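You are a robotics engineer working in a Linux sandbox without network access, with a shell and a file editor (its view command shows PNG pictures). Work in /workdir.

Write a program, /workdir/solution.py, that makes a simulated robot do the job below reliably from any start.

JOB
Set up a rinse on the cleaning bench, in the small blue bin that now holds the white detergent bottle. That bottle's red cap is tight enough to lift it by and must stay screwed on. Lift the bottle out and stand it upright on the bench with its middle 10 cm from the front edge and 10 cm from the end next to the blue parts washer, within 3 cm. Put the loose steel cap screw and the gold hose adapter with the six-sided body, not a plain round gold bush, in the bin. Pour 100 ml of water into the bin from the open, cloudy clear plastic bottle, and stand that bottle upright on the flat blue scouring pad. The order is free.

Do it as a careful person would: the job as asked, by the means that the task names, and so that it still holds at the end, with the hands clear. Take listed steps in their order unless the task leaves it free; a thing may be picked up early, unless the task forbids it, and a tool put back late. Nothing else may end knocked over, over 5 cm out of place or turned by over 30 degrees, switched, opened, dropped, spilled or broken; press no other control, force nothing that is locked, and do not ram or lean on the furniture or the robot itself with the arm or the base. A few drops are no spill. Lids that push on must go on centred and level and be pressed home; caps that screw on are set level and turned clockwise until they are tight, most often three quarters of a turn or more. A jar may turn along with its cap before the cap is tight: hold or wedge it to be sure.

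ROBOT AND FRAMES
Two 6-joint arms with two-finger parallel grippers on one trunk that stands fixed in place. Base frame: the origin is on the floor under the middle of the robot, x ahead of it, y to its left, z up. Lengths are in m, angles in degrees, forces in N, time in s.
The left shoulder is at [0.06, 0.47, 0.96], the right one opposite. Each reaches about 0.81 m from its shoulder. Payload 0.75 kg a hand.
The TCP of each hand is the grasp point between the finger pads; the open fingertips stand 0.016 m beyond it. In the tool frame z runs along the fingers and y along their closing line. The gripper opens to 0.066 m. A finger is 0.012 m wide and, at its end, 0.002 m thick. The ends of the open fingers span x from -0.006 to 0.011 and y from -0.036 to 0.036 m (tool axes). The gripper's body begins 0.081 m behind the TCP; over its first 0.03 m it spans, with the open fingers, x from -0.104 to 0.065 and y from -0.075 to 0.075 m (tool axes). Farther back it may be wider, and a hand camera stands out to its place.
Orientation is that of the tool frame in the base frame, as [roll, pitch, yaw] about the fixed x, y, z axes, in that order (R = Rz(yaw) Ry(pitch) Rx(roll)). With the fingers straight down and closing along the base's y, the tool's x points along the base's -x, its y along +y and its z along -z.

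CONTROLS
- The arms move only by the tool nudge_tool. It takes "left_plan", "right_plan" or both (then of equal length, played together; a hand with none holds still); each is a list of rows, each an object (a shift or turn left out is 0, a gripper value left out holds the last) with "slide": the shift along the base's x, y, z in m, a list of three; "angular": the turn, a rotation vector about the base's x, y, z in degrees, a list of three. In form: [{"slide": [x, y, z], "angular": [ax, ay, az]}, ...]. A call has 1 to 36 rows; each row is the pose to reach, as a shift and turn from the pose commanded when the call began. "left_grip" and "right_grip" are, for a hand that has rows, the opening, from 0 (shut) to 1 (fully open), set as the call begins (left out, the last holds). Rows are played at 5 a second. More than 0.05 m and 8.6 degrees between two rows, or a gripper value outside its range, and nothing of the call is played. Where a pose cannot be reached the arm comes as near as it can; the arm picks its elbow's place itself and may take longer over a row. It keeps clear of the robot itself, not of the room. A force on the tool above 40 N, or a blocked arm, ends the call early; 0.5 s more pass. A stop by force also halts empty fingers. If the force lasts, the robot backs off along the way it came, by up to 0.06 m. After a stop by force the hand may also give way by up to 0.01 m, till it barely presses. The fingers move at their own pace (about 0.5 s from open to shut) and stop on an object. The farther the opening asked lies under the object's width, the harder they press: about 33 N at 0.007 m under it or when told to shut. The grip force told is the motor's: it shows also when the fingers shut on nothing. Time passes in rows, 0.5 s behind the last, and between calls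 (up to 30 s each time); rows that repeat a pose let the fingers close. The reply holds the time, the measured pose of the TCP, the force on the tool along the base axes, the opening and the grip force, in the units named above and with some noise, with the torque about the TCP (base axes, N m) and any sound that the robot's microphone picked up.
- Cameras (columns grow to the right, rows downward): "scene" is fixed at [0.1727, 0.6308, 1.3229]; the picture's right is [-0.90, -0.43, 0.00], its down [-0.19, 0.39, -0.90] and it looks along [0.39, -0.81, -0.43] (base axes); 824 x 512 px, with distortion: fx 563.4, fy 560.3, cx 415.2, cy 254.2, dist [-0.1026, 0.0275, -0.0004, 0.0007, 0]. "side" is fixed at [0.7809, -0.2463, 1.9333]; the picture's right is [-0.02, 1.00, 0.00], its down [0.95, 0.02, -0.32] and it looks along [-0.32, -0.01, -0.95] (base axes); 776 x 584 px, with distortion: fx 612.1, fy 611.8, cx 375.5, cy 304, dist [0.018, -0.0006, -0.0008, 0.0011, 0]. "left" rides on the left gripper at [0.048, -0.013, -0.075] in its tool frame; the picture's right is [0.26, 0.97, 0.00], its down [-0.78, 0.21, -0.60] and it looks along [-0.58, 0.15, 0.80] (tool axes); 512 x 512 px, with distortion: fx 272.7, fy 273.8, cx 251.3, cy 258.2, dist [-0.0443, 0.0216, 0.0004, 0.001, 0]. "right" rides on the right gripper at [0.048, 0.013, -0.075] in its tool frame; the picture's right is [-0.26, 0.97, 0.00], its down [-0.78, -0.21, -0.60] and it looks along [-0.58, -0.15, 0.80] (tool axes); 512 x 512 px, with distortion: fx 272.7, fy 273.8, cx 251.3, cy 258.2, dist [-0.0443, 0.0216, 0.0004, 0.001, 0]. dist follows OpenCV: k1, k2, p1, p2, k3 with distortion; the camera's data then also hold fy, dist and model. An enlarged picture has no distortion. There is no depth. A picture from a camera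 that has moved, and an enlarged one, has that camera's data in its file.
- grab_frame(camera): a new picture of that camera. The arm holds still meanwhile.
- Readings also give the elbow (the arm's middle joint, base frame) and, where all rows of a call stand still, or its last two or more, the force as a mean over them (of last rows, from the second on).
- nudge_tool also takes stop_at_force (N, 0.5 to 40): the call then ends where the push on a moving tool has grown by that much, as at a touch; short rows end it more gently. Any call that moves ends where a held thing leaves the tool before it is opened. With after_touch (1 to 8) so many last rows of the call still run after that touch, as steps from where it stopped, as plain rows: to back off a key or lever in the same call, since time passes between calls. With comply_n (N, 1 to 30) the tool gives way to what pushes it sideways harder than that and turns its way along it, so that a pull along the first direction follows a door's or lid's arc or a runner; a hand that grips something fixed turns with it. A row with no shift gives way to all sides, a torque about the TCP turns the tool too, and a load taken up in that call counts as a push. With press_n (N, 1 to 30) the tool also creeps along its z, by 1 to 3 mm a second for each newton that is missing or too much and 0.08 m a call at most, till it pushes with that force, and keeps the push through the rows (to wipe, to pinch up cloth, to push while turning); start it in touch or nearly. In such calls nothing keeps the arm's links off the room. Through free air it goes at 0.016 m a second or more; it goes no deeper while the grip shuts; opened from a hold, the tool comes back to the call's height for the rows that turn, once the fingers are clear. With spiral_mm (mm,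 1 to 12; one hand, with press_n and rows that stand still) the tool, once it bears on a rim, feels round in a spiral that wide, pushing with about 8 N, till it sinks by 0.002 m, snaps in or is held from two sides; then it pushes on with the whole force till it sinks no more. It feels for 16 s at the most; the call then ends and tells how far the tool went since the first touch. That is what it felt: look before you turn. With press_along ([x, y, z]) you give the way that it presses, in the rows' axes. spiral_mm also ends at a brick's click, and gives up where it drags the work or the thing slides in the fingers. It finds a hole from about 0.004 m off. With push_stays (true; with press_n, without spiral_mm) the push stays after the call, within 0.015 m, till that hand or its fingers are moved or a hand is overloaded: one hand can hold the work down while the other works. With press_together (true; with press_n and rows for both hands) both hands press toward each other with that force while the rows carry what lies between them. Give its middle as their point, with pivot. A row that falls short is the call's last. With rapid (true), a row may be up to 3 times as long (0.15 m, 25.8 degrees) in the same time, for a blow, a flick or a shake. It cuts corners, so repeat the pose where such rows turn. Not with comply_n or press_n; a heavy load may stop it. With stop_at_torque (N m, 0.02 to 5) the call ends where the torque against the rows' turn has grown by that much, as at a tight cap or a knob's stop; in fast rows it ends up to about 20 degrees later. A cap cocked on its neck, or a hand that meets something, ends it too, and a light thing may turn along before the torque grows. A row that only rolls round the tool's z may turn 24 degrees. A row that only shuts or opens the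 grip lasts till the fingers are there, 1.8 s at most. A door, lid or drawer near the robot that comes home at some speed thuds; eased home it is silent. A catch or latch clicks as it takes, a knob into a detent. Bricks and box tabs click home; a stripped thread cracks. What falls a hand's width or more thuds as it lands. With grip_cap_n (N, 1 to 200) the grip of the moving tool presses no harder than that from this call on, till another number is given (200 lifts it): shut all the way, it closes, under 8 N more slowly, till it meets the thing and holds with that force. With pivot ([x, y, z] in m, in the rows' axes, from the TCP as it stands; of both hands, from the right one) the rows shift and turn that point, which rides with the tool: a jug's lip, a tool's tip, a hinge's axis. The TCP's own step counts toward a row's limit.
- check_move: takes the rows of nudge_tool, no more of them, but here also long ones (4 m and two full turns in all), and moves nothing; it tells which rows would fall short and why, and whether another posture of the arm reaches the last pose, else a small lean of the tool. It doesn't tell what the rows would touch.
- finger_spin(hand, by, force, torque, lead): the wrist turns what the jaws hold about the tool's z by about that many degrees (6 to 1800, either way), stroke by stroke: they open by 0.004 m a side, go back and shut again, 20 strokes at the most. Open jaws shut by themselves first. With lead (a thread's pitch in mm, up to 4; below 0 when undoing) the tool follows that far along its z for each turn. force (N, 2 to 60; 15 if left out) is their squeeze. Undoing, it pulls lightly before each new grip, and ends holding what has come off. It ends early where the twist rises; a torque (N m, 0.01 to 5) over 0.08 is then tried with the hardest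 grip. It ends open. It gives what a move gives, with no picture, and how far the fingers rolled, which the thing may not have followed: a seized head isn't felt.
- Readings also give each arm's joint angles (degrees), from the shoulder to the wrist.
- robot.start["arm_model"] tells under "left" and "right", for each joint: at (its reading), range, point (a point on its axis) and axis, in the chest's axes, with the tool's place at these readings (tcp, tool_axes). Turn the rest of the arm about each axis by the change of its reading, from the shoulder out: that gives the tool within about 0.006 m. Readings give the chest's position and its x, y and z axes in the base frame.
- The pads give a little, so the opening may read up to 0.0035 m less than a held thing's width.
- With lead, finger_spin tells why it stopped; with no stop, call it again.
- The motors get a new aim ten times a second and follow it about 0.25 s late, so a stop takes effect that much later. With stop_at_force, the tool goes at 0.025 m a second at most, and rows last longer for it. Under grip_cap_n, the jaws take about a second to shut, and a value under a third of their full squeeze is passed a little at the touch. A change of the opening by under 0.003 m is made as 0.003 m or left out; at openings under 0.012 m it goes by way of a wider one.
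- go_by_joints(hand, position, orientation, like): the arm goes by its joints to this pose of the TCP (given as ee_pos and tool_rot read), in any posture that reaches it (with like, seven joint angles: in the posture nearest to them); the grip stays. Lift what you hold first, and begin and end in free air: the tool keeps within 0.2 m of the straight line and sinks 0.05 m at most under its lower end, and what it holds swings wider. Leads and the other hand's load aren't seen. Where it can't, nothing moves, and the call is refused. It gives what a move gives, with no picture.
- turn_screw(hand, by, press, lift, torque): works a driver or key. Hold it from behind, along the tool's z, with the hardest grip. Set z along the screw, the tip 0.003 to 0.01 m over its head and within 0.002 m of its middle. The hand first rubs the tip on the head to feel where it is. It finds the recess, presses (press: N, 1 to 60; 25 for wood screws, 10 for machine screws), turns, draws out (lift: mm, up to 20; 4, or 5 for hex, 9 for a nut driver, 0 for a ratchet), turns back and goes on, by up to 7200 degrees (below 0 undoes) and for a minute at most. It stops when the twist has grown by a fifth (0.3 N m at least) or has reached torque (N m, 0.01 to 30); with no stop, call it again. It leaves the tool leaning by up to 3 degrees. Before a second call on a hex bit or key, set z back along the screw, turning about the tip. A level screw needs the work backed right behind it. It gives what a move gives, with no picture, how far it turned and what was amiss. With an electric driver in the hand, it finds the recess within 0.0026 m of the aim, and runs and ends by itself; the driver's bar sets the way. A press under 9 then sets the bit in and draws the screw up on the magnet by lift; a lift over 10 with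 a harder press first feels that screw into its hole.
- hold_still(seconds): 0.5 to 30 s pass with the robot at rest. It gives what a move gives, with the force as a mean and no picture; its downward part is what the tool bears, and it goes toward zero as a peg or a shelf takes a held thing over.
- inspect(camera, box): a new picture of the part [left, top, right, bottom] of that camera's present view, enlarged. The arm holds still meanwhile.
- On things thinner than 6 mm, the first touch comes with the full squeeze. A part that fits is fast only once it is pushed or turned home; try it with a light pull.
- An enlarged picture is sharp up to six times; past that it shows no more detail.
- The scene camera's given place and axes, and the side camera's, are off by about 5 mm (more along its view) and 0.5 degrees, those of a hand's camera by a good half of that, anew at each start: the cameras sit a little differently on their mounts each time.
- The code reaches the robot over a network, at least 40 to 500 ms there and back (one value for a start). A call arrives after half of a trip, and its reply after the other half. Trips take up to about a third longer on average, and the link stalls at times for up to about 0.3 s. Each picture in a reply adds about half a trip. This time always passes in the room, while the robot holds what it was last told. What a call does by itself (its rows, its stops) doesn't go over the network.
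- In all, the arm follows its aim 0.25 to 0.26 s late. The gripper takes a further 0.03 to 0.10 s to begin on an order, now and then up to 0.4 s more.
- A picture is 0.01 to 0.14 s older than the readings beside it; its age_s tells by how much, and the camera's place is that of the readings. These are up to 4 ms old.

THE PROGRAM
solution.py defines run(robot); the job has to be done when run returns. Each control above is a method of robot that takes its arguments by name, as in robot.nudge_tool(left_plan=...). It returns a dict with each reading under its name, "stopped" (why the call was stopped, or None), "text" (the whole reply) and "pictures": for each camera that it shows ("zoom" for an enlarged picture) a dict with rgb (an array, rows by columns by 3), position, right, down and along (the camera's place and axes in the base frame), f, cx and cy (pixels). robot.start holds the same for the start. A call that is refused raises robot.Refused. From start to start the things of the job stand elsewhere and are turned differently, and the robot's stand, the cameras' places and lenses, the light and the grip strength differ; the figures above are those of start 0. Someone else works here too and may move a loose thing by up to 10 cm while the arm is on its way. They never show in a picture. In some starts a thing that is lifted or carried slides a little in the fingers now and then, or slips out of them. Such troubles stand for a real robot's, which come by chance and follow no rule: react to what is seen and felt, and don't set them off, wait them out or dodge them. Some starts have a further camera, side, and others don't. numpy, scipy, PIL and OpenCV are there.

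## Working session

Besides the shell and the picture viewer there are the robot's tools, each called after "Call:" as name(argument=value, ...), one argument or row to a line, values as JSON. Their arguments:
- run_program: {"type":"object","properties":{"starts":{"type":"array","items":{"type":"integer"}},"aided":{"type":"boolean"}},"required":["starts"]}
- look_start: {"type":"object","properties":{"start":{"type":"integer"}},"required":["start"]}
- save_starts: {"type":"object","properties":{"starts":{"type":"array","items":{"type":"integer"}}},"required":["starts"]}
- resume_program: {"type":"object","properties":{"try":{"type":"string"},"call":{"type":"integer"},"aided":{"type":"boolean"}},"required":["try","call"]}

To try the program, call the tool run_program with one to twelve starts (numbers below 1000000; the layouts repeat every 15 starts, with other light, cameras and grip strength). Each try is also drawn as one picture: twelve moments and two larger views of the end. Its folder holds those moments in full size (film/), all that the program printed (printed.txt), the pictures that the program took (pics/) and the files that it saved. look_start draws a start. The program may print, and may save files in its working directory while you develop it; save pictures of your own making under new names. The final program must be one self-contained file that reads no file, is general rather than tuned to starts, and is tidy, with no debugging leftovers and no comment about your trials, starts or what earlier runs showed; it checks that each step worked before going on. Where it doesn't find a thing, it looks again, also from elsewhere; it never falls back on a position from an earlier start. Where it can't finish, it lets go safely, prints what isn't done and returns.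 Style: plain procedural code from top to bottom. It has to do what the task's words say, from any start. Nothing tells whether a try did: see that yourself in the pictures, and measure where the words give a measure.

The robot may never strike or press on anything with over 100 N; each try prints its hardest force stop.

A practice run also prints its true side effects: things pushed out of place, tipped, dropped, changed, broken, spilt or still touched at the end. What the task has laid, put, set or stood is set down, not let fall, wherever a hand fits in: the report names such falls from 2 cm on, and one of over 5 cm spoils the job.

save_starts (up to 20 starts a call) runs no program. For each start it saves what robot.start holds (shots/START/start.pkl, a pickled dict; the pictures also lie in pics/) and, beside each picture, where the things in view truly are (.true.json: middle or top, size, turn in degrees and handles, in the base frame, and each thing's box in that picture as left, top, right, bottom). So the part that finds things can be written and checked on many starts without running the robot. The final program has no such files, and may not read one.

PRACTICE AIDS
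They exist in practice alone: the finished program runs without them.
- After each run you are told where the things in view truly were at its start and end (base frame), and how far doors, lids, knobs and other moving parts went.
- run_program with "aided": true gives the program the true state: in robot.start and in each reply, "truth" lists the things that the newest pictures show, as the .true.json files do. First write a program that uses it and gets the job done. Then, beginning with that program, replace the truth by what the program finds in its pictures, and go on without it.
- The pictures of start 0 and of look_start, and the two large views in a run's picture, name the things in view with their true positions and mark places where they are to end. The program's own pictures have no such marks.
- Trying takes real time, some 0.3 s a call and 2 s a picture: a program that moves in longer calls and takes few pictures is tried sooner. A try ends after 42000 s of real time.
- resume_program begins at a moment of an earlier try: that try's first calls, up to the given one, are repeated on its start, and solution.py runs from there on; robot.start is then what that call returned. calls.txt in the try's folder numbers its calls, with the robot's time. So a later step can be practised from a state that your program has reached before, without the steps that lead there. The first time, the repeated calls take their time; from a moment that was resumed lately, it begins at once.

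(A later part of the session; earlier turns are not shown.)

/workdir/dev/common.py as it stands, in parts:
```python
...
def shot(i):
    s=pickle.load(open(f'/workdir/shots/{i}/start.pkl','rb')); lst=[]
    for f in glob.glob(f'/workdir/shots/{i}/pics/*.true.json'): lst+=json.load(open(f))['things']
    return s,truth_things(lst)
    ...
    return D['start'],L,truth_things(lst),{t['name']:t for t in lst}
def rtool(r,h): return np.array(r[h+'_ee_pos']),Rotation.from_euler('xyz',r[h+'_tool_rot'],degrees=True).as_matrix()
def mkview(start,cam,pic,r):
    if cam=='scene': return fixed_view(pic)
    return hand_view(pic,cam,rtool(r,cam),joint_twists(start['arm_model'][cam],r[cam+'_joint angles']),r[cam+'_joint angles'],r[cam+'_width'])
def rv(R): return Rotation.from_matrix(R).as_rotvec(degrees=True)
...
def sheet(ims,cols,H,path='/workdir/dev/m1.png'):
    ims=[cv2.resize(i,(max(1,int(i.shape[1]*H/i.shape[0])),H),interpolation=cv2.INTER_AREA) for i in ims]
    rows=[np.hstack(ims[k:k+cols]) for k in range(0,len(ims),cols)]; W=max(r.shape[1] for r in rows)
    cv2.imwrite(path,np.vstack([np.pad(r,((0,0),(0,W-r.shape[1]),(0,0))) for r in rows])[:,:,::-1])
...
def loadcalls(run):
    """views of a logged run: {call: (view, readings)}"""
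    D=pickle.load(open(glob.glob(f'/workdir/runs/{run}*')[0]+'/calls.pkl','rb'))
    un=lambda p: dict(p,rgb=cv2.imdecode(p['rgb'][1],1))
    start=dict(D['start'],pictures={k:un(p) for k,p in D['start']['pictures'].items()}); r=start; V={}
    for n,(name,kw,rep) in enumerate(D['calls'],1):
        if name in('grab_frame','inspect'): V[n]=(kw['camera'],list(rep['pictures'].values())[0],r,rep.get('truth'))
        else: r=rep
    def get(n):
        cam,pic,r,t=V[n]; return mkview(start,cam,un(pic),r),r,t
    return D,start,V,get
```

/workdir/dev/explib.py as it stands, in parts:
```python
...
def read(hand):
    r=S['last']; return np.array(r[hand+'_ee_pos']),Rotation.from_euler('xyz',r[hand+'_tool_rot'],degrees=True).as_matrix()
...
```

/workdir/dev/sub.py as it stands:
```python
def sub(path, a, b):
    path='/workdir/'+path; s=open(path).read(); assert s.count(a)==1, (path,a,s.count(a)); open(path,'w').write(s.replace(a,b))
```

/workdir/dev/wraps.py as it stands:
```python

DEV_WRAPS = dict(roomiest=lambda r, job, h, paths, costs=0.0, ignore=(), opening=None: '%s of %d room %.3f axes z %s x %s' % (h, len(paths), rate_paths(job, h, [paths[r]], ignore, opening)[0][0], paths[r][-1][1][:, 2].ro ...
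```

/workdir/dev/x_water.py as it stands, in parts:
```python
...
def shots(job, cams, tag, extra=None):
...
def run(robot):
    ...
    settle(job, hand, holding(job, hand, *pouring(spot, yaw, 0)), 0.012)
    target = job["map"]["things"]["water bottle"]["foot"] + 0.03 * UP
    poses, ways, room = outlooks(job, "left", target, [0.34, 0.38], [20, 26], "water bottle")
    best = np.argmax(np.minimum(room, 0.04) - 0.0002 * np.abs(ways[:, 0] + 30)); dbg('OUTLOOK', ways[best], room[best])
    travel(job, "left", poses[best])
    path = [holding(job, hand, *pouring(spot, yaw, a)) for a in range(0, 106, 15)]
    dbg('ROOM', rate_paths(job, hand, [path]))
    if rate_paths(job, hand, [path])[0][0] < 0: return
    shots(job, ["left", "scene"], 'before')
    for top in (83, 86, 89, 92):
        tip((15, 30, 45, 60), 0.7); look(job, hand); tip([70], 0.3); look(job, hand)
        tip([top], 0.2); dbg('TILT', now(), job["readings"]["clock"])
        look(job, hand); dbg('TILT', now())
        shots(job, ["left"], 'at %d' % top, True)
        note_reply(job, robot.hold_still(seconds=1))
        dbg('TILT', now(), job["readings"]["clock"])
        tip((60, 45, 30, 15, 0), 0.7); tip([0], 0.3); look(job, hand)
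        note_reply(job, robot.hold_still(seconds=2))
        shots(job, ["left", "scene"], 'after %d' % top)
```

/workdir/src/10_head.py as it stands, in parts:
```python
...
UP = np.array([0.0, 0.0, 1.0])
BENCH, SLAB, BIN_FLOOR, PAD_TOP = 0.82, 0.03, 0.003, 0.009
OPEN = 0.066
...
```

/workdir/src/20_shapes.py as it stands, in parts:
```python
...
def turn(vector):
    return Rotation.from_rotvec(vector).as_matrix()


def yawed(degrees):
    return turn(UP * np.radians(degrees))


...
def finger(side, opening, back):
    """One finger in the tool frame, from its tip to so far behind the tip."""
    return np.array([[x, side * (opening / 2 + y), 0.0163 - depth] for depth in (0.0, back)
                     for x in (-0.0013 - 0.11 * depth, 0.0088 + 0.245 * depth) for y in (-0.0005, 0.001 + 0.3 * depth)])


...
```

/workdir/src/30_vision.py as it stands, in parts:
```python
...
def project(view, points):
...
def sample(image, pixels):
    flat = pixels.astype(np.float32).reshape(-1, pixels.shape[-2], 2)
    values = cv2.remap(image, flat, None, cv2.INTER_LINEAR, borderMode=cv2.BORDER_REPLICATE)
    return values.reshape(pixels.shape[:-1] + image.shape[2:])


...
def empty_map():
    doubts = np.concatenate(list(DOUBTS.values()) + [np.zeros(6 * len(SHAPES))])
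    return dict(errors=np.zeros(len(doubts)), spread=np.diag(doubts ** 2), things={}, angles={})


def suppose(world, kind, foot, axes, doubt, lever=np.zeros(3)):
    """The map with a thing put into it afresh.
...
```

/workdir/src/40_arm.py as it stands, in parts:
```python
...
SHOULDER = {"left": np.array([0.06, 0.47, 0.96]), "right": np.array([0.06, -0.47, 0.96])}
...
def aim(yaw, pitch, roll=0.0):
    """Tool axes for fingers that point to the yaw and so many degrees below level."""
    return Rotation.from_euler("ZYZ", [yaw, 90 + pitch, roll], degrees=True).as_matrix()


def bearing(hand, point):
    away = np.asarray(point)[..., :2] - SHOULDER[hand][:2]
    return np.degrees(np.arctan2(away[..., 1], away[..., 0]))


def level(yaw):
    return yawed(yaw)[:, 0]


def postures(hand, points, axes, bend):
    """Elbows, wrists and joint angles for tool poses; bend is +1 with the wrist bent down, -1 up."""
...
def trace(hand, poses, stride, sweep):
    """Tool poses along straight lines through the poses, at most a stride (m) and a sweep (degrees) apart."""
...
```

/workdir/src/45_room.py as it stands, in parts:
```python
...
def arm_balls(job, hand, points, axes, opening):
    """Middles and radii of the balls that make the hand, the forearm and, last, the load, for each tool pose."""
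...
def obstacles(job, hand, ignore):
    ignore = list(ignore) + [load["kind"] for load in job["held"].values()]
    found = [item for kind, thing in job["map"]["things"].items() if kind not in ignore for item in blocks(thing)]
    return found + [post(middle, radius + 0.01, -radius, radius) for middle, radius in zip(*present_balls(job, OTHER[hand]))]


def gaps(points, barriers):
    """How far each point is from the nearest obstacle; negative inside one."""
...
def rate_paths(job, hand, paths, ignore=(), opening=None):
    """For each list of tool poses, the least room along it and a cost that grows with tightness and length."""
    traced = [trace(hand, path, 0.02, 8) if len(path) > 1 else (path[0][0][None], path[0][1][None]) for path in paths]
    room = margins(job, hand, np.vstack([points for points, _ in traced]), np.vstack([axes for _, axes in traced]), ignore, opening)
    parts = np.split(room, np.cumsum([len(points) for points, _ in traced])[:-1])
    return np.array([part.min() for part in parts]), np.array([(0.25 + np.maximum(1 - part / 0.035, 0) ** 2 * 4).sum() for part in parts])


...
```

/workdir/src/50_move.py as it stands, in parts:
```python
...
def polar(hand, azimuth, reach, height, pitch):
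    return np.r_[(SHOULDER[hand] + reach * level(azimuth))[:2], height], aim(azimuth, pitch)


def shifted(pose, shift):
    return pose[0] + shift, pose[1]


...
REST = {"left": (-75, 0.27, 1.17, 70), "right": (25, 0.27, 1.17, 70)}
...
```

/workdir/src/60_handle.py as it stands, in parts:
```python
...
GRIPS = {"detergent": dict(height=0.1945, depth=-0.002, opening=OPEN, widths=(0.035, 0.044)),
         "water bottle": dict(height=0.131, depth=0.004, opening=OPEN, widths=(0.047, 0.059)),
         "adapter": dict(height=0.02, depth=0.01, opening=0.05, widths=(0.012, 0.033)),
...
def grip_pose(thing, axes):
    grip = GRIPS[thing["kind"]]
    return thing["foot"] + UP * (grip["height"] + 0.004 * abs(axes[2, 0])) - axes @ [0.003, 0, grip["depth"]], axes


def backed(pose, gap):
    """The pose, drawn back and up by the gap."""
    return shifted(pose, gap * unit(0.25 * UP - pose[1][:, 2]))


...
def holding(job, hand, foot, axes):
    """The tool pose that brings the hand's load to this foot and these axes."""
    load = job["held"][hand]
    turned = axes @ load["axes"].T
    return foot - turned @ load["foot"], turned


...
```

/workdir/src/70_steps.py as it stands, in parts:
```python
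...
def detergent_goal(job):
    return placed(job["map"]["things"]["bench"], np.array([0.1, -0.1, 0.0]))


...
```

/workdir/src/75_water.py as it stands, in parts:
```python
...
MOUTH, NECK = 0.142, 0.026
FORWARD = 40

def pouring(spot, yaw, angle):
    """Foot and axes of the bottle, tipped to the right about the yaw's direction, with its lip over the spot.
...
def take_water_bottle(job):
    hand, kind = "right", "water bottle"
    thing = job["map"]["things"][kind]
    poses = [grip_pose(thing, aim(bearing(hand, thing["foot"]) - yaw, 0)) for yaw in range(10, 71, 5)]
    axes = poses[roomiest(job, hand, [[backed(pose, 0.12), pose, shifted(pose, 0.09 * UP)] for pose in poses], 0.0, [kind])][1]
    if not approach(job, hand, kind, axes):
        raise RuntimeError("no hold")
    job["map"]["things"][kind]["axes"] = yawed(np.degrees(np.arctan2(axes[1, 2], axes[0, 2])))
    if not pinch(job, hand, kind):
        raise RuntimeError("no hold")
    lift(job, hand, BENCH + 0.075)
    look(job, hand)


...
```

View /workdir/dev/m1.png

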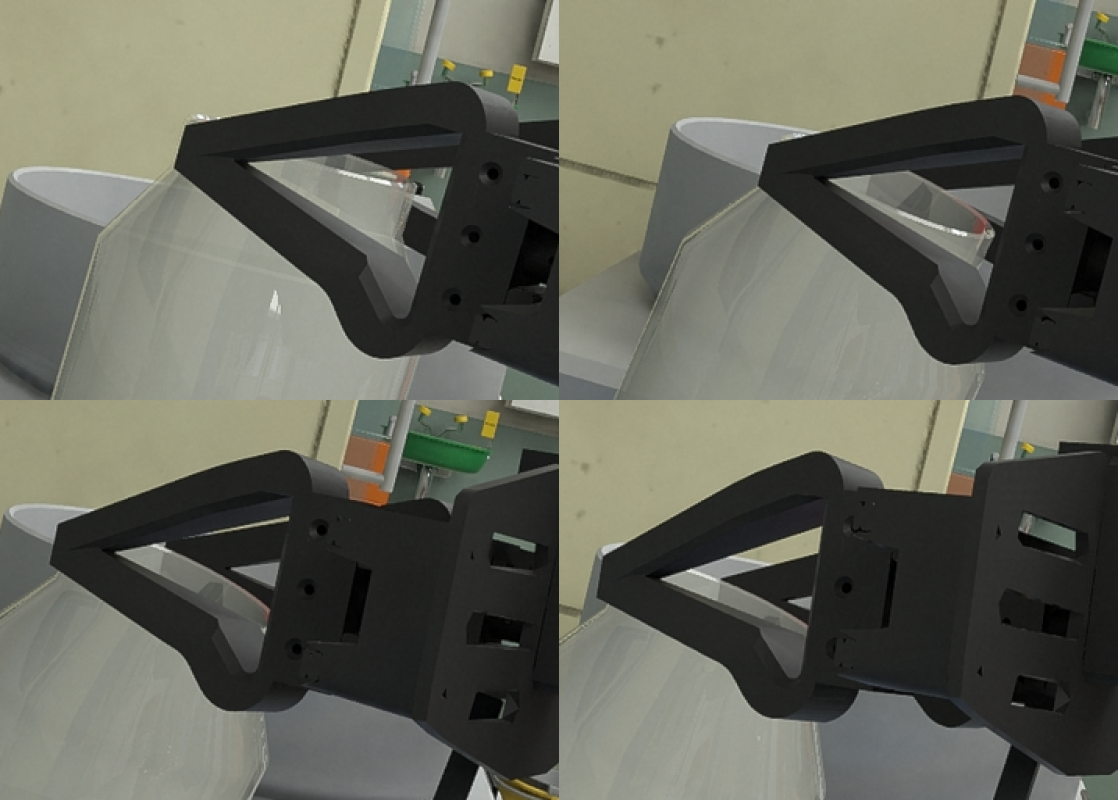

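```bash
cd /workdir && python - <<'E'
exec(open('/workdir/dev/common.py').read())
D,start,V,get=loadcalls('014')
print([(n,V[n][0]) for n in V if n>=116])
ims=[]
im=get(121)[0]['rgb'][::-1,::-1]; ims.append(im[40:300,170:430])
im=get(124)[0]['rgb']; h,w=im.shape[:2]; print(im.shape); ims.append(im[int(h*.05):int(h*.8),int(w*.3):int(w*.85)])
ims=[cv2.resize((255*(i/255.)**0.6).astype(np.uint8),None,fx=3,fy=3,interpolation=cv2.INTER_CUBIC) for i in ims]
sheet(ims,2,700)
E
```

```text
[(116, 'scene'), (120, 'right'), (121, 'right'), (123, 'scene'), (124, 'scene'), (127, 'right'), (128, 'right'), (129, 'scene'), (130, 'scene')]
(511, 824, 3)
```

View /workdir/dev/m1.png

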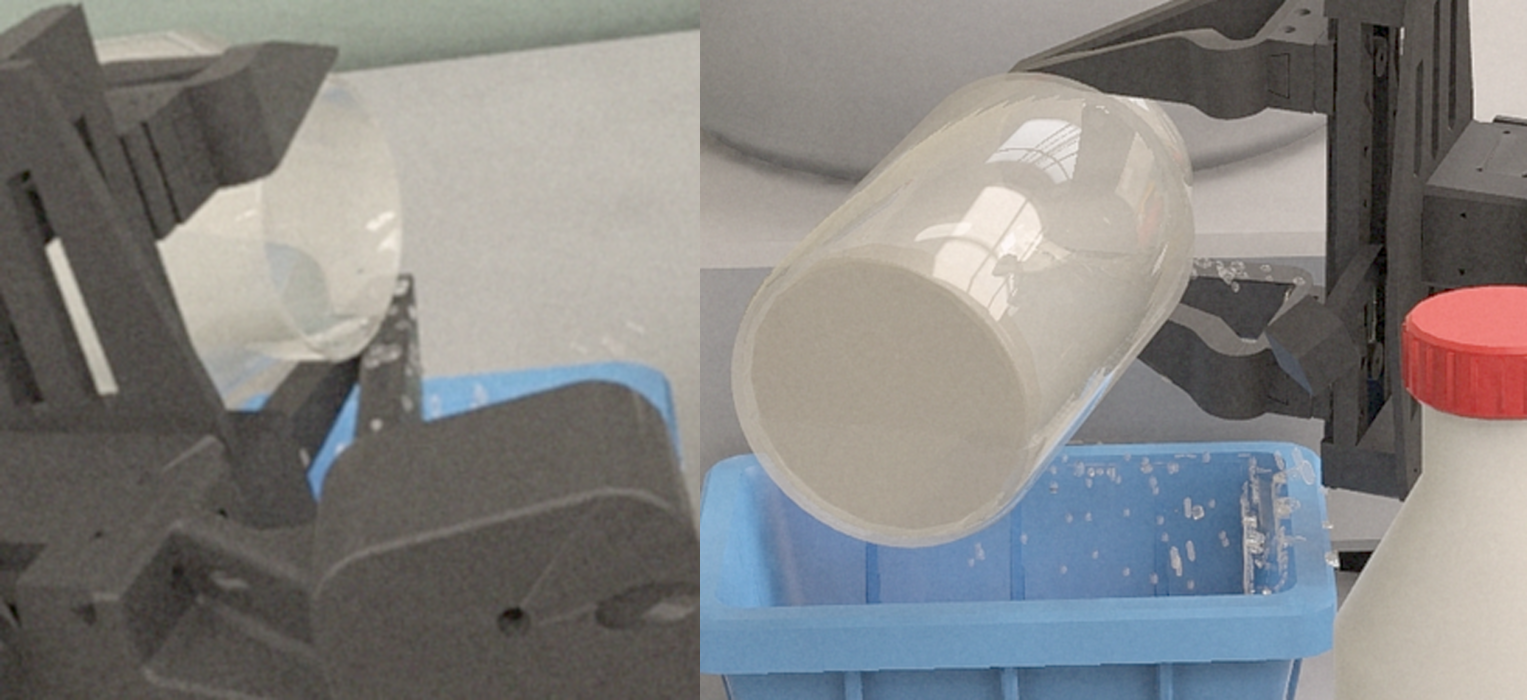

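```bash
cd /workdir && cat > dev/t_rect.py <<'E'
exec(open('/workdir/dev/common.py').read())
ims=[]
for run,n,hand in (('015',71,'right'),('015',73,'right'),('014',130,'left')):
    D,start,V,get=loadcalls(run); M={m[0]:m for m in D['marks']}
    v,r,t=get(n); v=dict(v,**M[n][1]); p,R=rtool(r,hand); w=r[hand+'_width']
    b=M[n][2]['water bottle']; neck=b['foot']+0.135*b['axes'][:,2]
    p=p+((neck-p)@R)[1]*R[:,1]
    side=np.sign((v['position']-p)@R[:,1])
    zs=np.arange(0.04,-0.11,-0.00025); xs=np.arange(-0.045,0.075,0.00025)
    Z,X=np.meshgrid(zs,xs); Y=side*(w/2+0.002+0.3*np.clip(0.0163-Z,0,0.07))
    P=np.stack([X,Y,Z],-1)@R.T+p
    im=sample(v['rgb'],project(v,P)); im=(255*(im/255.)**0.6).astype(np.uint8).copy()
    for k in range(0,600,40): im[:,k]=(255,0,0) if k==160 else im[:,k]//2+(0,100,0)
    for k in range(20,480,40): im[k]=(255,0,0) if k==180 else im[k]//2+(0,100,0)
    ims.append(im)
sheet(ims,3,480)
E
python dev/t_rect.py
```

```text
(no output)
```

View /workdir/dev/m1.png

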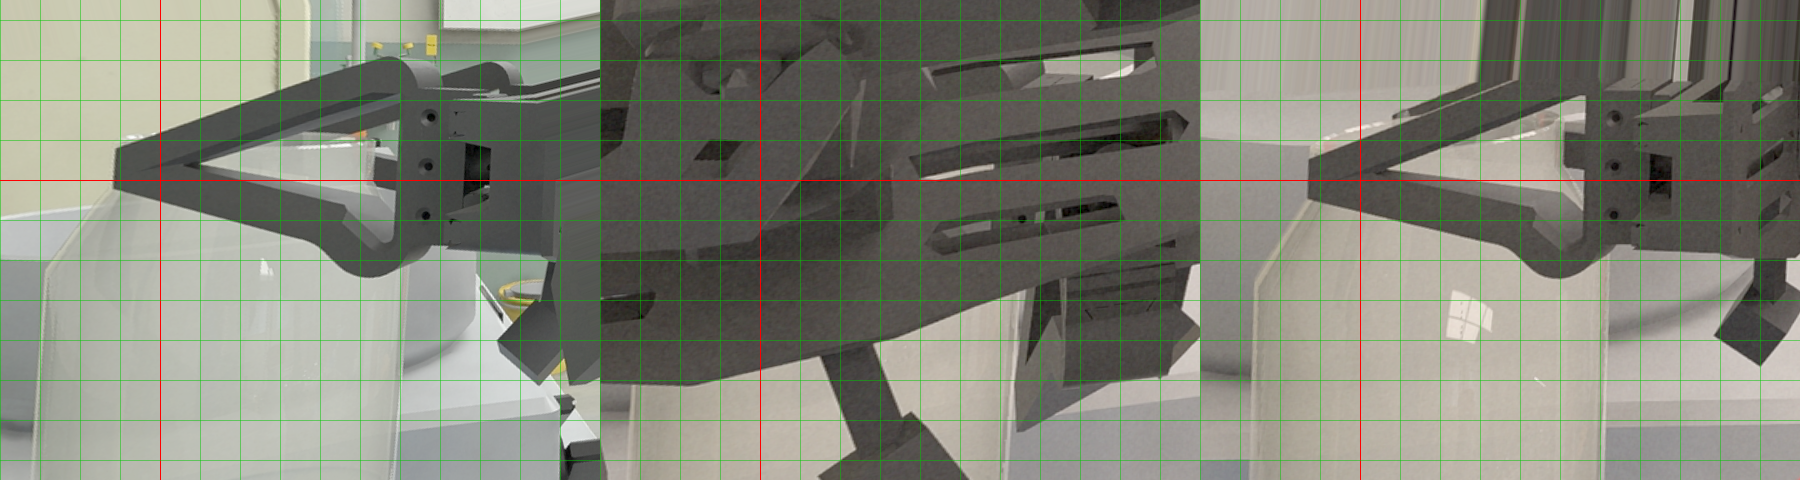

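```bash
cd /workdir && cat dev/sub.py && python - <<'E'
exec(open('/workdir/dev/common.py').read())
for i in range(0,45,3):
    s,T=shot(i); p=s['pictures']['scene']; print(i,np.round(p['position'],2),np.round(p['along'],2),round(p['f']),p['rgb'].shape[:2], 'side' in s['pictures'])
E
```

```text
def sub(path, a, b):
    path='/workdir/'+path; s=open(path).read(); assert s.count(a)==1, (path,a,s.count(a)); open(path,'w').write(s.replace(a,b))
0 [0.17 0.63 1.32] [ 0.39 -0.81 -0.43] 563 (512, 824) True
3 [0.46 1.08 1.35] [-0.07 -0.94 -0.32] 634 (512, 824) True
6 [0.22 0.7  1.27] [ 0.21 -0.91 -0.37] 575 (512, 824) True
9 [-0.35  0.39  1.22] [ 0.8  -0.53 -0.28] 634 (512, 824) True
12 [0.53 0.59 1.4 ] [-0.21 -0.8  -0.56] 550 (512, 824) True
15 [0.59 0.67 1.26] [-0.26 -0.87 -0.41] 514 (512, 824) True
18 [0.87 0.9  1.37] [-0.47 -0.81 -0.36] 634 (512, 824) True
21 [0.85 0.61 1.15] [-0.59 -0.77 -0.23] 590 (512, 824) True
24 [0.36 0.8  1.32] [ 0.02 -0.9  -0.42] 580 (512, 824) True
27 [0.62 0.59 1.33] [-0.33 -0.81 -0.48] 541 (512, 824) True
30 [0.47 0.74 1.25] [-0.09 -0.94 -0.33] 614 (512, 824) True
33 [0.28 0.65 1.28] [ 0.12 -0.9  -0.42] 511 (512, 824) True
36 [0.6  0.68 1.3 ] [-0.3  -0.85 -0.43] 542 (512, 824) True
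39 [0.77 0.74 1.19] [-0.49 -0.83 -0.28] 568 (512, 824) True
42 [0.47 0.74 1.23] [-0.1  -0.95 -0.3 ] 622 (512, 824) True
```

```bash
cd /workdir && python - <<'E'
exec(open('dev/sub.py').read())
sub('src/20_shapes.py','-0.0013 - 0.11 * depth','-0.0013 - 0.36 * depth')
sub('src/75_water.py','FORWARD = 40','FORWARD, PITCH = 14, 18')
sub('src/75_water.py','- yaw, 0)) for yaw','- yaw, PITCH)) for yaw')
sub('src/60_handle.py','dict(height=0.131, depth=0.004,','dict(height=0.1325, depth=0.007,')
s=open('dev/x_water.py').read()
s=s.replace('for top in (83, 86, 89, 92):','for top in (84, 87, 90):').replace('''shots(job, ["left", "scene"], 'after %d' % top)''','''shots(job, ["left"], 'after %d' % top)''').replace('''shots(job, ["left", "scene"], 'before')''','''shots(job, ["left"], 'before')''')
s=s.replace('''shots(job, ["left"], 'at %d' % top, True)''','''shots(job, ["left", "scene"], 'at %d' % top, True)''')
open('dev/x_water.py','w').write(s)
E
dev/build.sh dev/wraps.py dev/x_water.py
```

```text
1196 solution.py
```

Call:
run_program(
  starts=[0],
  aided=true,
)

```text
start 0: the program ran to its end; ended at 135 s after 65 calls; force stops 0; side effects: catch bottle is still touched; picture: runs/016_start0/film.png
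truly, at the start (base frame, m): detergent bottle middle [0.55, -0.156, 0.918], turned 90.0 degrees; cleaning bench top top [0.51, 0.0, 0.82], turned -90.0 degrees; hose adapter middle [0.413, -0.146, 0.839], turned 33.0 degrees; parts bin middle [0.55, -0.156, 0.85], turned 90.0 degrees; kit screw middle [0.363, -0.114, 0.829], turned -73.0 degrees; catch bottle middle [0.51, -0.026, 0.891], turned 90.0 degrees; scouring pad middle [0.61, 0.141, 0.825], turned 83.0 degrees; drying oven door middle [0.53, -0.823, 1.09], turned to 0.0 degrees (shut 0.0, open 105.0); drying oven time dial middle [0.527, -0.77, 0.882], turned to -0.0 degrees (shut 0.0, open 120.0); drying oven power switch middle [0.527, -0.67, 0.882], turned to -0.0 degrees (shut 0.0, open 90.0); drying oven start button middle [0.53, -0.905, 0.868], slid to -0.0 (shut 0.0, open 0.004); detergent bottle cap middle [0.55, -0.156, 1.021], turned 90.0 degrees; ultrasonic bath start button middle [0.41, -0.46, 0.868], slid to -0.0 (shut 0.0, open 0.004); ultrasonic bath time dial middle [0.407, -0.39, 0.88], turned to -0.0 degrees (shut 0.0, open 120.0); ultrasonic bath power switch middle [0.407, -0.3, 0.88], turned to -0.0 degrees (shut 0.0, open 90.0)
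truly, at the end (base frame, m): detergent bottle middle [0.434, 0.094, 0.915], turned 111.0 degrees; cleaning bench top top [0.51, 0.0, 0.82], turned -90.0 degrees; hose adapter middle [0.413, -0.146, 0.839], turned 33.0 degrees; parts bin middle [0.55, -0.156, 0.85], turned 90.0 degrees; kit screw middle [0.363, -0.114, 0.829], turned -73.0 degrees; catch bottle middle [0.513, -0.015, 0.981], turned 91.0 degrees; scouring pad middle [0.61, 0.141, 0.825], turned 83.0 degrees; detergent bottle cap middle [0.434, 0.094, 1.018], turned 111.0 degrees; oily valve block middle [0.76, -0.05, 0.845], turned -95.0 degrees; oily valve block middle [0.761, 0.06, 0.845], turned -94.0 degrees; ultrasonic bath power switch middle [0.407, -0.3, 0.88], turned to -0.0 degrees (shut 0.0, open 90.0); ultrasonic bath time dial middle [0.407, -0.39, 0.88], turned to -0.0 degrees (shut 0.0, open 120.0); oily bearing cover middle [0.9, 0.024, 0.836], turned -90.0 degrees
truly, parts that move: drying oven door turns from 0 (shut) to 105 (open) degrees: 0 at the start, 0 to 0 on the way, 0 at the end; drying oven time dial turns from 0 (shut) to 120 (open) degrees: -0 at the start, -0 to -0 on the way, -0 at the end; drying oven power switch turns from 0 (shut) to 90 (open) degrees: -0 at the start, -0 to -0 on the way, -0 at the end; drying oven start button slides from 0 (shut) to 4 (open) mm: -0 at the start, -0 to -0 on the way, -0 at the end; ultrasonic bath start button slides from 0 (shut) to 4 (open) mm: -0 at the start, -0 to -0 on the way, -0 at the end; ultrasonic bath time dial turns from 0 (shut) to 120 (open) degrees: -0 at the start, -0 to -0 on the way, -0 at the end; ultrasonic bath power switch turns from 0 (shut) to 90 (open) degrees: -0 at the start, -0 to -0 on the way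, -0 at the end; cleaning bench clean rag drawer slides from 0 (shut) to 336 (open) mm: -0 at the start, -0 to -0 on the way, -0 at the end
Traceback (most recent call last):
  File "solution.py", line 1192, in run
    try: _run(p)
         ~~~~^^^
  File "solution.py", line 1111, in run
    spot, yaw = plan_pour(job); dbg('POUR', spot, yaw)
                ~~~~~~~~~^^^^^
  File "solution.py", line 1079, in plan_pour
    return ways[roomiest(job, hand, paths, np.array([8 * spot[2] for spot, _ in ways]))]
                ~~~~~~~~^^^^^^^^^^^^^^^^^^^^^^^^^^^^^^^^^^^^^^^^^^^^^^^^^^^^^^^^^^^^^^^
  File "solution.py", line 1173, in g
    t = time.process_time(); r = f(*a, **k); m = fmt(r, *a, **k)
                                 ~^^^^^^^^^
  File "solution.py", line 938, in roomiest
    raise RuntimeError(f"the {hand} hand has no room")
RuntimeError: the right hand has no room
```

```bash
cd /workdir && cat > dev/offl.py <<'E'
exec(open('/workdir/dev/common.py').read())
def fake(i, moved=True):
    s,T=shot(i); w=empty_map()
    for k,t in T.items(): w=suppose(w,k,t['foot'],t['axes'],[0.002,0.001,0.1,1])
    class R: start=s
    job=dict(robot=R,readings=dict(s),map=w,held={},bend=dict(left=1,right=1),opening=dict(left=OPEN,right=OPEN))
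    for h in SHOULDER: put(job,h,polar(h,*REST[h]))
    if moved: w['things']['detergent']['foot']=detergent_goal(job)
    return job
def put(job,h,pose):
    job['readings'][h+'_ee_pos']=pose[0]; job['readings'][h+'_tool_rot']=Rotation.from_matrix(pose[1]).as_euler('xyz',degrees=True)
    job['readings'][h+'_joint angles']=postures(h,pose[0][None],pose[1][None],job['bend'][h])[2][0]
def why(job,hand,path,ignore=()):
    points,axes=trace(hand,path,0.02,8)
    middles, radii = arm_balls(job, hand, points, axes, job["opening"][hand])
    g=gaps(middles, obstacles(job, hand, ignore)) - radii
    _, wrists, joints = postures(hand, points, axes, job["bend"][hand])
    k=np.unravel_index(g.argmin(),g.shape)
    return 'gap %.3f (pose %d/%d ball %d) bench %.3f q6 %.0f..%.0f q5 %.0f..%.0f q7 %.0f..%.0f reach %.3f'%(g.min(),k[0],len(g),k[1],(middles[:,10:26,2]-radii[10:26]).min()-BENCH,joints[:,5].min(),joints[:,5].max(),joints[:,4].min(),joints[:,4].max(),joints[:,6].min(),joints[:,6].max(),np.linalg.norm(wrists-SHOULDER[hand],axis=1).max())
E
cat > dev/t_pour.py <<'E'
exec(open('/workdir/dev/offl.py').read())
job=fake(0); hand='right'; t=job['map']['things']['water bottle']
p,R=grip_pose(t,aim(0,PITCH)); job['held'][hand]=dict(kind='water bottle',foot=(t['foot']-p)@R,axes=R.T); job['opening'][hand]=0.053
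tub=job['map']['things']['bin']
for yaw in range(-20,100,10):
    spot=tub['foot']+0.125*UP-0.012*level(yaw-90)
    print(yaw,why(job,hand,[holding(job,hand,*pouring(spot,yaw,a)) for a in range(0,106,15)]))
E
python dev/t_pour.py
```

```text
-20 gap 0.004 (pose 14/15 ball 21) bench 0.094 q6 50..88 q5 -114..-69 q7 -179..169 reach 0.590
-10 gap -0.004 (pose 14/15 ball 21) bench 0.094 q6 41..76 q5 -130..-71 q7 -174..172 reach 0.555
0 gap -0.004 (pose 14/15 ball 21) bench 0.094 q6 32..64 q5 -150..-75 q7 -167..177 reach 0.520
10 gap -0.012 (pose 14/15 ball 21) bench 0.094 q6 23..53 q5 -174..-79 q7 -173..168 reach 0.487
20 gap -0.027 (pose 14/15 ball 21) bench 0.094 q6 15..41 q5 -179..172 q7 -175..161 reach 0.458
30 gap -0.037 (pose 14/15 ball 21) bench 0.094 q6 7..42 q5 -154..172 q7 -156..162 reach 0.432
40 gap -0.038 (pose 14/15 ball 21) bench 0.094 q6 4..49 q5 -140..158 q7 -127..165 reach 0.418
50 gap -0.044 (pose 14/15 ball 22) bench 0.094 q6 7..57 q5 -178..155 q7 -149..178 reach 0.439
60 gap -0.044 (pose 14/15 ball 23) bench 0.094 q6 17..66 q5 89..122 q7 -128..-15 reach 0.469
70 gap -0.048 (pose 14/15 ball 23) bench 0.094 q6 30..76 q5 82..102 q7 -114..-9 reach 0.502
80 gap -0.046 (pose 14/15 ball 23) bench 0.094 q6 42..86 q5 76..91 q7 -109..-4 reach 0.537
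90 gap -0.043 (pose 14/15 ball 24) bench 0.094 q6 55..96 q5 72..84 q7 -107..3 reach 0.572
```

```bash
cd /workdir && cat > dev/t_pour.py <<'E'
exec(open('/workdir/dev/offl.py').read())
print(np.round(shot(0)[0]['arm_model']['right']['range']))
def pouring(spot, yaw, angle, side):
    tipped = turn(np.radians(angle*side) * level(yaw))
    lip = tipped @ (NECK * level(yaw - 90*side) + MOUTH * UP)
    return spot + 0.1 * np.cos(np.radians(angle)) ** 2 * UP - lip, tipped @ yawed(yaw - FORWARD*side)
for i in range(15):
  job=fake(i); hand='right'; t=job['map']['things']['water bottle']
  p,R=grip_pose(t,aim(0,PITCH)); job['held'][hand]=dict(kind='water bottle',foot=(t['foot']-p)@R,axes=R.T); job['opening'][hand]=0.053
  tub=job['map']['things']['bin']
  for side in (1,-1):
    out=[]
    for h in (0.115,0.135):
        yaws=np.arange(-30,120,5)
        paths=[[holding(job,hand,*pouring(tub['foot']+h*UP-0.012*level(yaw-90*side),yaw,a,side)) for a in range(0,99,14)] for yaw in yaws]
        room=rate_paths(job,hand,paths)[0]; k=room.argmax(); out.append('%d:%.3f'%(yaws[k],room[k]))
    print(i,side,*out,why(job,hand,paths[k]))
E
python dev/t_pour.py
```

```text
[[-175.  175.]
 [-104.   70.]
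 [   0.    0.]
 [   2.  178.]
 [-175.  175.]
 [-105.  126.]
 [-175.  175.]]
0 1 0:-0.012 10:-0.009 gap -0.009 (pose 14/15 ball 21) bench 0.104 q6 22..53 q5 -170..-77 q7 -168..173 reach 0.490
0 -1 60:-0.024 60:-0.015 gap -0.009 (pose 8/15 ball 35) bench 0.104 q6 26..58 q5 76..157 q7 -169..175 reach 0.506
1 1 20:-0.013 10:-0.002 gap 0.007 (pose 14/15 ball 21) bench 0.104 q6 14..58 q5 -158..-59 q7 -166..171 reach 0.598
1 -1 55:-0.011 35:-0.008 gap -0.008 (pose 6/15 ball 35) bench 0.104 q6 6..29 q5 -118..71 q7 -77..31 reach 0.536
2 1 20:-0.005 25:-0.005 gap 0.003 (pose 14/15 ball 21) bench 0.104 q6 20..52 q5 -171..-76 q7 -172..169 reach 0.506
2 -1 75:-0.009 50:-0.009 gap -0.001 (pose 8/15 ball 35) bench 0.104 q6 5..35 q5 -159..167 q7 -160..140 reach 0.454
3 1 5:-0.010 -10:-0.014 gap 0.015 (pose 14/15 ball 21) bench 0.104 q6 47..84 q5 -113..-70 q7 -173..175 reach 0.570
3 -1 60:-0.027 65:-0.008 gap -0.008 (pose 14/15 ball 14) bench 0.104 q6 25..57 q5 77..162 q7 -173..170 reach 0.489
4 1 -5:-0.011 5:-0.011 gap -0.005 (pose 14/15 ball 21) bench 0.104 q6 35..71 q5 -131..-70 q7 -172..174 reach 0.558
4 -1 55:-0.024 65:-0.010 gap -0.010 (pose 14/15 ball 14) bench 0.104 q6 20..52 q5 76..171 q7 -169..172 reach 0.506
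5 1 0:-0.015 -20:-0.014 gap 0.015 (pose 14/15 ball 21) bench 0.104 q6 55..93 q5 -104..-69 q7 -174..175 reach 0.583
5 -1 60:-0.035 55:-0.029 gap -0.029 (pose 10/15 ball 33) bench 0.104 q6 19..48 q5 -176..179 q7 -166..174 reach 0.450
6 1 -10:-0.013 0:-0.011 gap -0.003 (pose 14/15 ball 21) bench 0.104 q6 35..67 q5 -142..-76 q7 -174..173 reach 0.485
6 -1 60:-0.027 65:-0.019 gap -0.019 (pose 9/15 ball 20) bench 0.104 q6 32..63 q5 77..150 q7 -175..171 reach 0.473
7 1 10:-0.013 15:-0.009 gap 0.015 (pose 14/15 ball 21) bench 0.104 q6 29..61 q5 -153..-77 q7 -173..172 reach 0.491
7 -1 80:-0.015 45:-0.008 gap -0.008 (pose 8/15 ball 35) bench 0.104 q6 6..40 q5 -168..155 q7 -159..159 reach 0.411
8 1 15:-0.005 5:-0.010 gap 0.014 (pose 14/15 ball 21) bench 0.104 q6 31..67 q5 -137..-70 q7 -171..173 reach 0.556
8 -1 65:-0.015 70:-0.019 gap -0.013 (pose 14/15 ball 25) bench 0.104 q6 27..62 q5 72..147 q7 -176..167 reach 0.541
9 1 20:-0.006 25:-0.005 gap 0.004 (pose 14/15 ball 21) bench 0.104 q6 20..52 q5 -171..-76 q7 -172..169 reach 0.505
9 -1 75:-0.009 70:-0.007 gap -0.001 (pose 14/15 ball 19) bench 0.104 q6 21..53 q5 76..169 q7 -169..172 reach 0.506
10 1 -10:-0.012 0:-0.011 gap -0.007 (pose 14/15 ball 21) bench 0.104 q6 39..75 q5 -124..-70 q7 -173..174 reach 0.564
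10 -1 65:-0.028 65:-0.023 gap -0.023 (pose 9/15 ball 20) bench 0.104 q6 21..53 q5 76..168 q7 -170..171 reach 0.500
11 1 -10:-0.013 0:-0.011 gap -0.003 (pose 14/15 ball 21) bench 0.104 q6 35..67 q5 -142..-76 q7 -174..173 reach 0.485
11 -1 60:-0.027 65:-0.019 gap -0.019 (pose 9/15 ball 20) bench 0.104 q6 32..63 q5 77..150 q7 -175..171 reach 0.473
12 1 5:-0.010 95:-0.011 gap -0.011 (pose 14/15 ball 26) bench 0.104 q6 58..97 q5 70..81 q7 -103..1 reach 0.584
12 -1 60:-0.018 60:-0.012 gap 0.004 (pose 12/15 ball 25) bench 0.104 q6 23..55 q5 76..163 q7 -169..174 reach 0.506
13 1 -10:-0.013 0:-0.011 gap -0.003 (pose 14/15 ball 21) bench 0.104 q6 35..67 q5 -142..-76 q7 -174..173 reach 0.485
13 -1 60:-0.027 65:-0.019 gap -0.019 (pose 9/15 ball 20) bench 0.104 q6 32..63 q5 77..150 q7 -175..171 reach 0.473
14 1 5:-0.011 -15:-0.013 gap 0.015 (pose 14/15 ball 21) bench 0.104 q6 52..89 q5 -108..-69 q7 -174..174 reach 0.581
14 -1 60:-0.027 65:-0.015 gap -0.015 (pose 8/15 ball 20) bench 0.104 q6 26..57 q5 77..161 q7 -173..170 reach 0.486
```

```bash
cd /workdir && sed -i "s/job=fake(i); hand='right';/job=fake(i); hand='right'; job['bend'][hand]=-1;/; s/^print(np.round.*//" dev/t_pour.py && python dev/t_pour.py
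```

```text
0 1 -20:0.005 -15:0.018 gap 0.018 (pose 14/15 ball 21) bench 0.104 q6 -82..-45 q5 65..111 q7 -90..55 reach 0.575
0 -1 55:-0.022 65:-0.007 gap -0.007 (pose 14/15 ball 19) bench 0.104 q6 -64..-30 q5 -106..-36 q7 -75..84 reach 0.522
1 1 10:-0.004 15:0.004 gap 0.005 (pose 14/15 ball 21) bench 0.104 q6 -50..-9 q5 -0..121 q7 -105..102 reach 0.582
1 -1 50:0.000 55:0.002 gap 0.002 (pose 12/15 ball 25) bench 0.104 q6 -53..-11 q5 -121..-7 q7 -96..106 reach 0.587
2 1 0:0.001 5:0.017 gap 0.017 (pose 14/15 ball 21) bench 0.104 q6 -76..-38 q5 57..111 q7 -91..59 reach 0.573
2 -1 55:0.001 60:0.006 gap 0.006 (pose 14/15 ball 19) bench 0.104 q6 -41..-12 q5 -101..18 q7 -116..81 reach 0.479
3 1 -20:0.002 -10:0.015 gap 0.015 (pose 14/15 ball 21) bench 0.104 q6 -84..-47 q5 67..110 q7 -88..55 reach 0.570
3 -1 55:-0.024 65:-0.008 gap -0.008 (pose 14/15 ball 14) bench 0.104 q6 -57..-25 q5 -103..-18 q7 -89..80 reach 0.489
4 1 -10:-0.005 -5:0.006 gap 0.015 (pose 14/15 ball 21) bench 0.104 q6 -84..-44 q5 67..112 q7 -96..52 reach 0.593
4 -1 55:-0.024 65:-0.010 gap -0.010 (pose 14/15 ball 14) bench 0.104 q6 -52..-20 q5 -104..-9 q7 -95..84 reach 0.506
5 1 -25:-0.004 -15:0.015 gap 0.015 (pose 14/15 ball 21) bench 0.104 q6 -87..-51 q5 70..110 q7 -86..54 reach 0.565
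5 -1 60:-0.035 55:-0.029 gap -0.029 (pose 10/15 ball 33) bench 0.104 q6 -48..-19 q5 -98..4 q7 -105..76 reach 0.450
6 1 -30:0.005 -25:0.020 gap 0.020 (pose 14/15 ball 21) bench 0.104 q6 -94..-58 q5 78..111 q7 -85..52 reach 0.571
6 -1 60:-0.027 65:-0.019 gap -0.019 (pose 9/15 ball 20) bench 0.104 q6 -63..-32 q5 -103..-30 q7 -81..76 reach 0.473
7 1 -10:0.007 -5:0.022 gap 0.022 (pose 14/15 ball 21) bench 0.104 q6 -83..-48 q5 66..110 q7 -85..56 reach 0.560
7 -1 55:0.001 55:0.006 gap 0.006 (pose 9/15 ball 35) bench 0.104 q6 -39..-13 q5 -94..23 q7 -118..74 reach 0.435
8 1 -5:0.005 0:0.019 gap 0.019 (pose 14/15 ball 21) bench 0.104 q6 -73..-36 q5 54..111 q7 -92..61 reach 0.573
8 -1 55:0.001 55:0.006 gap 0.006 (pose 9/15 ball 35) bench 0.104 q6 -43..-13 q5 -103..12 q7 -111..84 reach 0.494
9 1 0:0.001 5:0.017 gap 0.017 (pose 14/15 ball 21) bench 0.104 q6 -76..-39 q5 58..111 q7 -91..59 reach 0.572
9 -1 55:0.001 60:0.006 gap 0.006 (pose 14/15 ball 19) bench 0.104 q6 -41..-12 q5 -100..19 q7 -117..81 reach 0.477
10 1 -10:-0.005 -5:0.004 gap 0.004 (pose 14/15 ball 21) bench 0.104 q6 -82..-44 q5 65..111 q7 -92..55 reach 0.581
10 -1 65:-0.028 60:-0.023 gap -0.023 (pose 9/15 ball 20) bench 0.104 q6 -47..-17 q5 -102..3 q7 -104..81 reach 0.485
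11 1 -30:0.005 -25:0.020 gap 0.020 (pose 14/15 ball 21) bench 0.104 q6 -94..-58 q5 78..111 q7 -85..52 reach 0.571
11 -1 60:-0.027 65:-0.019 gap -0.019 (pose 9/15 ball 20) bench 0.104 q6 -63..-32 q5 -103..-30 q7 -81..76 reach 0.473
12 1 -10:0.007 -5:0.022 gap 0.022 (pose 14/15 ball 21) bench 0.104 q6 -73..-37 q5 53..109 q7 -88..63 reach 0.557
12 -1 55:0.001 55:0.010 gap 0.010 (pose 8/15 ball 35) bench 0.104 q6 -49..-19 q5 -102..-2 q7 -100..82 reach 0.491
13 1 -30:0.005 -25:0.020 gap 0.020 (pose 14/15 ball 21) bench 0.104 q6 -94..-58 q5 78..111 q7 -85..52 reach 0.571
13 -1 60:-0.027 65:-0.019 gap -0.019 (pose 9/15 ball 20) bench 0.104 q6 -63..-32 q5 -103..-30 q7 -81..76 reach 0.473
14 1 -20:-0.001 -10:0.015 gap 0.015 (pose 14/15 ball 21) bench 0.104 q6 -83..-47 q5 66..110 q7 -86..56 reach 0.564
14 -1 60:-0.027 65:-0.015 gap -0.015 (pose 8/15 ball 20) bench 0.104 q6 -57..-26 q5 -103..-19 q7 -88..79 reach 0.486
```

```bash
cd /workdir && cat > dev/t_pour.py <<'E'
exec(open('/workdir/dev/offl.py').read())
PITCH=float(sys.argv[1])
for i in range(15):
    job=fake(i); hand='right'; t=job['map']['things']['water bottle']
    offs=np.arange(-70,71,5)
    poses=[grip_pose(t,aim(bearing(hand,t['foot'])+o,PITCH,180)) for o in offs]
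    room=rate_paths(job,hand,[[backed(p,0.1),p,shifted(p,0.08*UP)] for p in poses],['water bottle'])[0]
    good=offs[room>0.008]; pick='pick %.3f@%d'%(room.max(),offs[room.argmax()])+(' %d..%d'%(good.min(),good.max()) if len(good) else '')
    p,R=grip_pose(t,aim(0,PITCH,180)); job['held'][hand]=dict(kind='water bottle',foot=(t['foot']-p)@R,axes=R.T); job['opening'][hand]=0.053
    tub=job['map']['things']['bin']; out=[]
    for h in (0.115,0.135):
        yaws=np.arange(-50,120,5)
        paths=[[holding(job,hand,*pouring(tub['foot']+h*UP-0.015*level(yaw-90),yaw,a)) for a in range(0,99,14)] for yaw in yaws]
        room=rate_paths(job,hand,paths)[0]; k=room.argmax(); out.append('%d:%.3f'%(yaws[k],room[k]))
    print(i,pick,*out,why(job,hand,paths[k]))
E
python dev/t_pour.py 22
```

```text
0 pick 0.052@-25 -50..20 -15:0.007 -5:0.027 gap 0.027 (pose 3/15 ball 37) bench 0.104 q6 31..71 q5 -140..-67 q7 -89..73 reach 0.546
1 pick 0.002@-10 5:-0.009 10:-0.008 gap 0.027 (pose 4/15 ball 37) bench 0.104 q6 10..62 q5 -173..-52 q7 -116..96 reach 0.603
2 pick 0.033@-15 -45..45 0:0.007 10:0.027 gap 0.027 (pose 4/15 ball 37) bench 0.104 q6 30..70 q5 -140..-65 q7 -92..72 reach 0.561
3 pick 0.056@-30 -55..60 -15:0.007 -5:0.027 gap 0.027 (pose 3/15 ball 37) bench 0.104 q6 39..78 q5 -127..-66 q7 -88..65 reach 0.558
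4 pick 0.050@-25 -50..10 0:0.007 5:0.025 gap 0.025 (pose 14/15 ball 20) bench 0.104 q6 30..71 q5 -138..-65 q7 -92..71 reach 0.564
5 pick 0.057@-40 -65..-10 -20:0.007 -10:0.022 gap 0.022 (pose 14/15 ball 20) bench 0.104 q6 42..81 q5 -123..-67 q7 -86..63 reach 0.553
6 pick 0.032@-15 -50..65 -20:0.007 -15:0.027 gap 0.027 (pose 3/15 ball 37) bench 0.104 q6 45..83 q5 -121..-67 q7 -83..63 reach 0.542
7 pick 0.031@-15 -55..60 -10:0.007 0:0.027 gap 0.027 (pose 3/15 ball 37) bench 0.104 q6 39..78 q5 -128..-67 q7 -86..66 reach 0.548
8 pick 0.039@-20 -40..50 -5:0.007 5:0.027 gap 0.027 (pose 3/15 ball 37) bench 0.104 q6 27..68 q5 -145..-65 q7 -93..76 reach 0.562
9 pick 0.033@-15 -45..45 0:0.007 10:0.027 gap 0.027 (pose 4/15 ball 37) bench 0.104 q6 30..71 q5 -140..-66 q7 -92..72 reach 0.560
10 pick 0.037@-30 -45..-10 -5:0.007 0:0.021 gap 0.021 (pose 14/15 ball 20) bench 0.104 q6 35..76 q5 -131..-65 q7 -92..66 reach 0.569
11 pick 0.022@-15 -25..15 -20:0.007 -15:0.027 gap 0.027 (pose 3/15 ball 37) bench 0.104 q6 45..83 q5 -121..-67 q7 -83..63 reach 0.542
12 pick 0.039@-20 -35..55 -10:0.007 -5:0.027 gap 0.027 (pose 3/15 ball 37) bench 0.104 q6 33..74 q5 -134..-66 q7 -91..68 reach 0.563
13 pick 0.036@-15 -50..65 -20:0.007 -15:0.027 gap 0.027 (pose 3/15 ball 37) bench 0.104 q6 45..83 q5 -121..-67 q7 -83..63 reach 0.542
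14 pick 0.040@-40 -55..60 -15:0.007 -5:0.027 gap 0.027 (pose 3/15 ball 37) bench 0.104 q6 38..77 q5 -129..-67 q7 -87..66 reach 0.552
```

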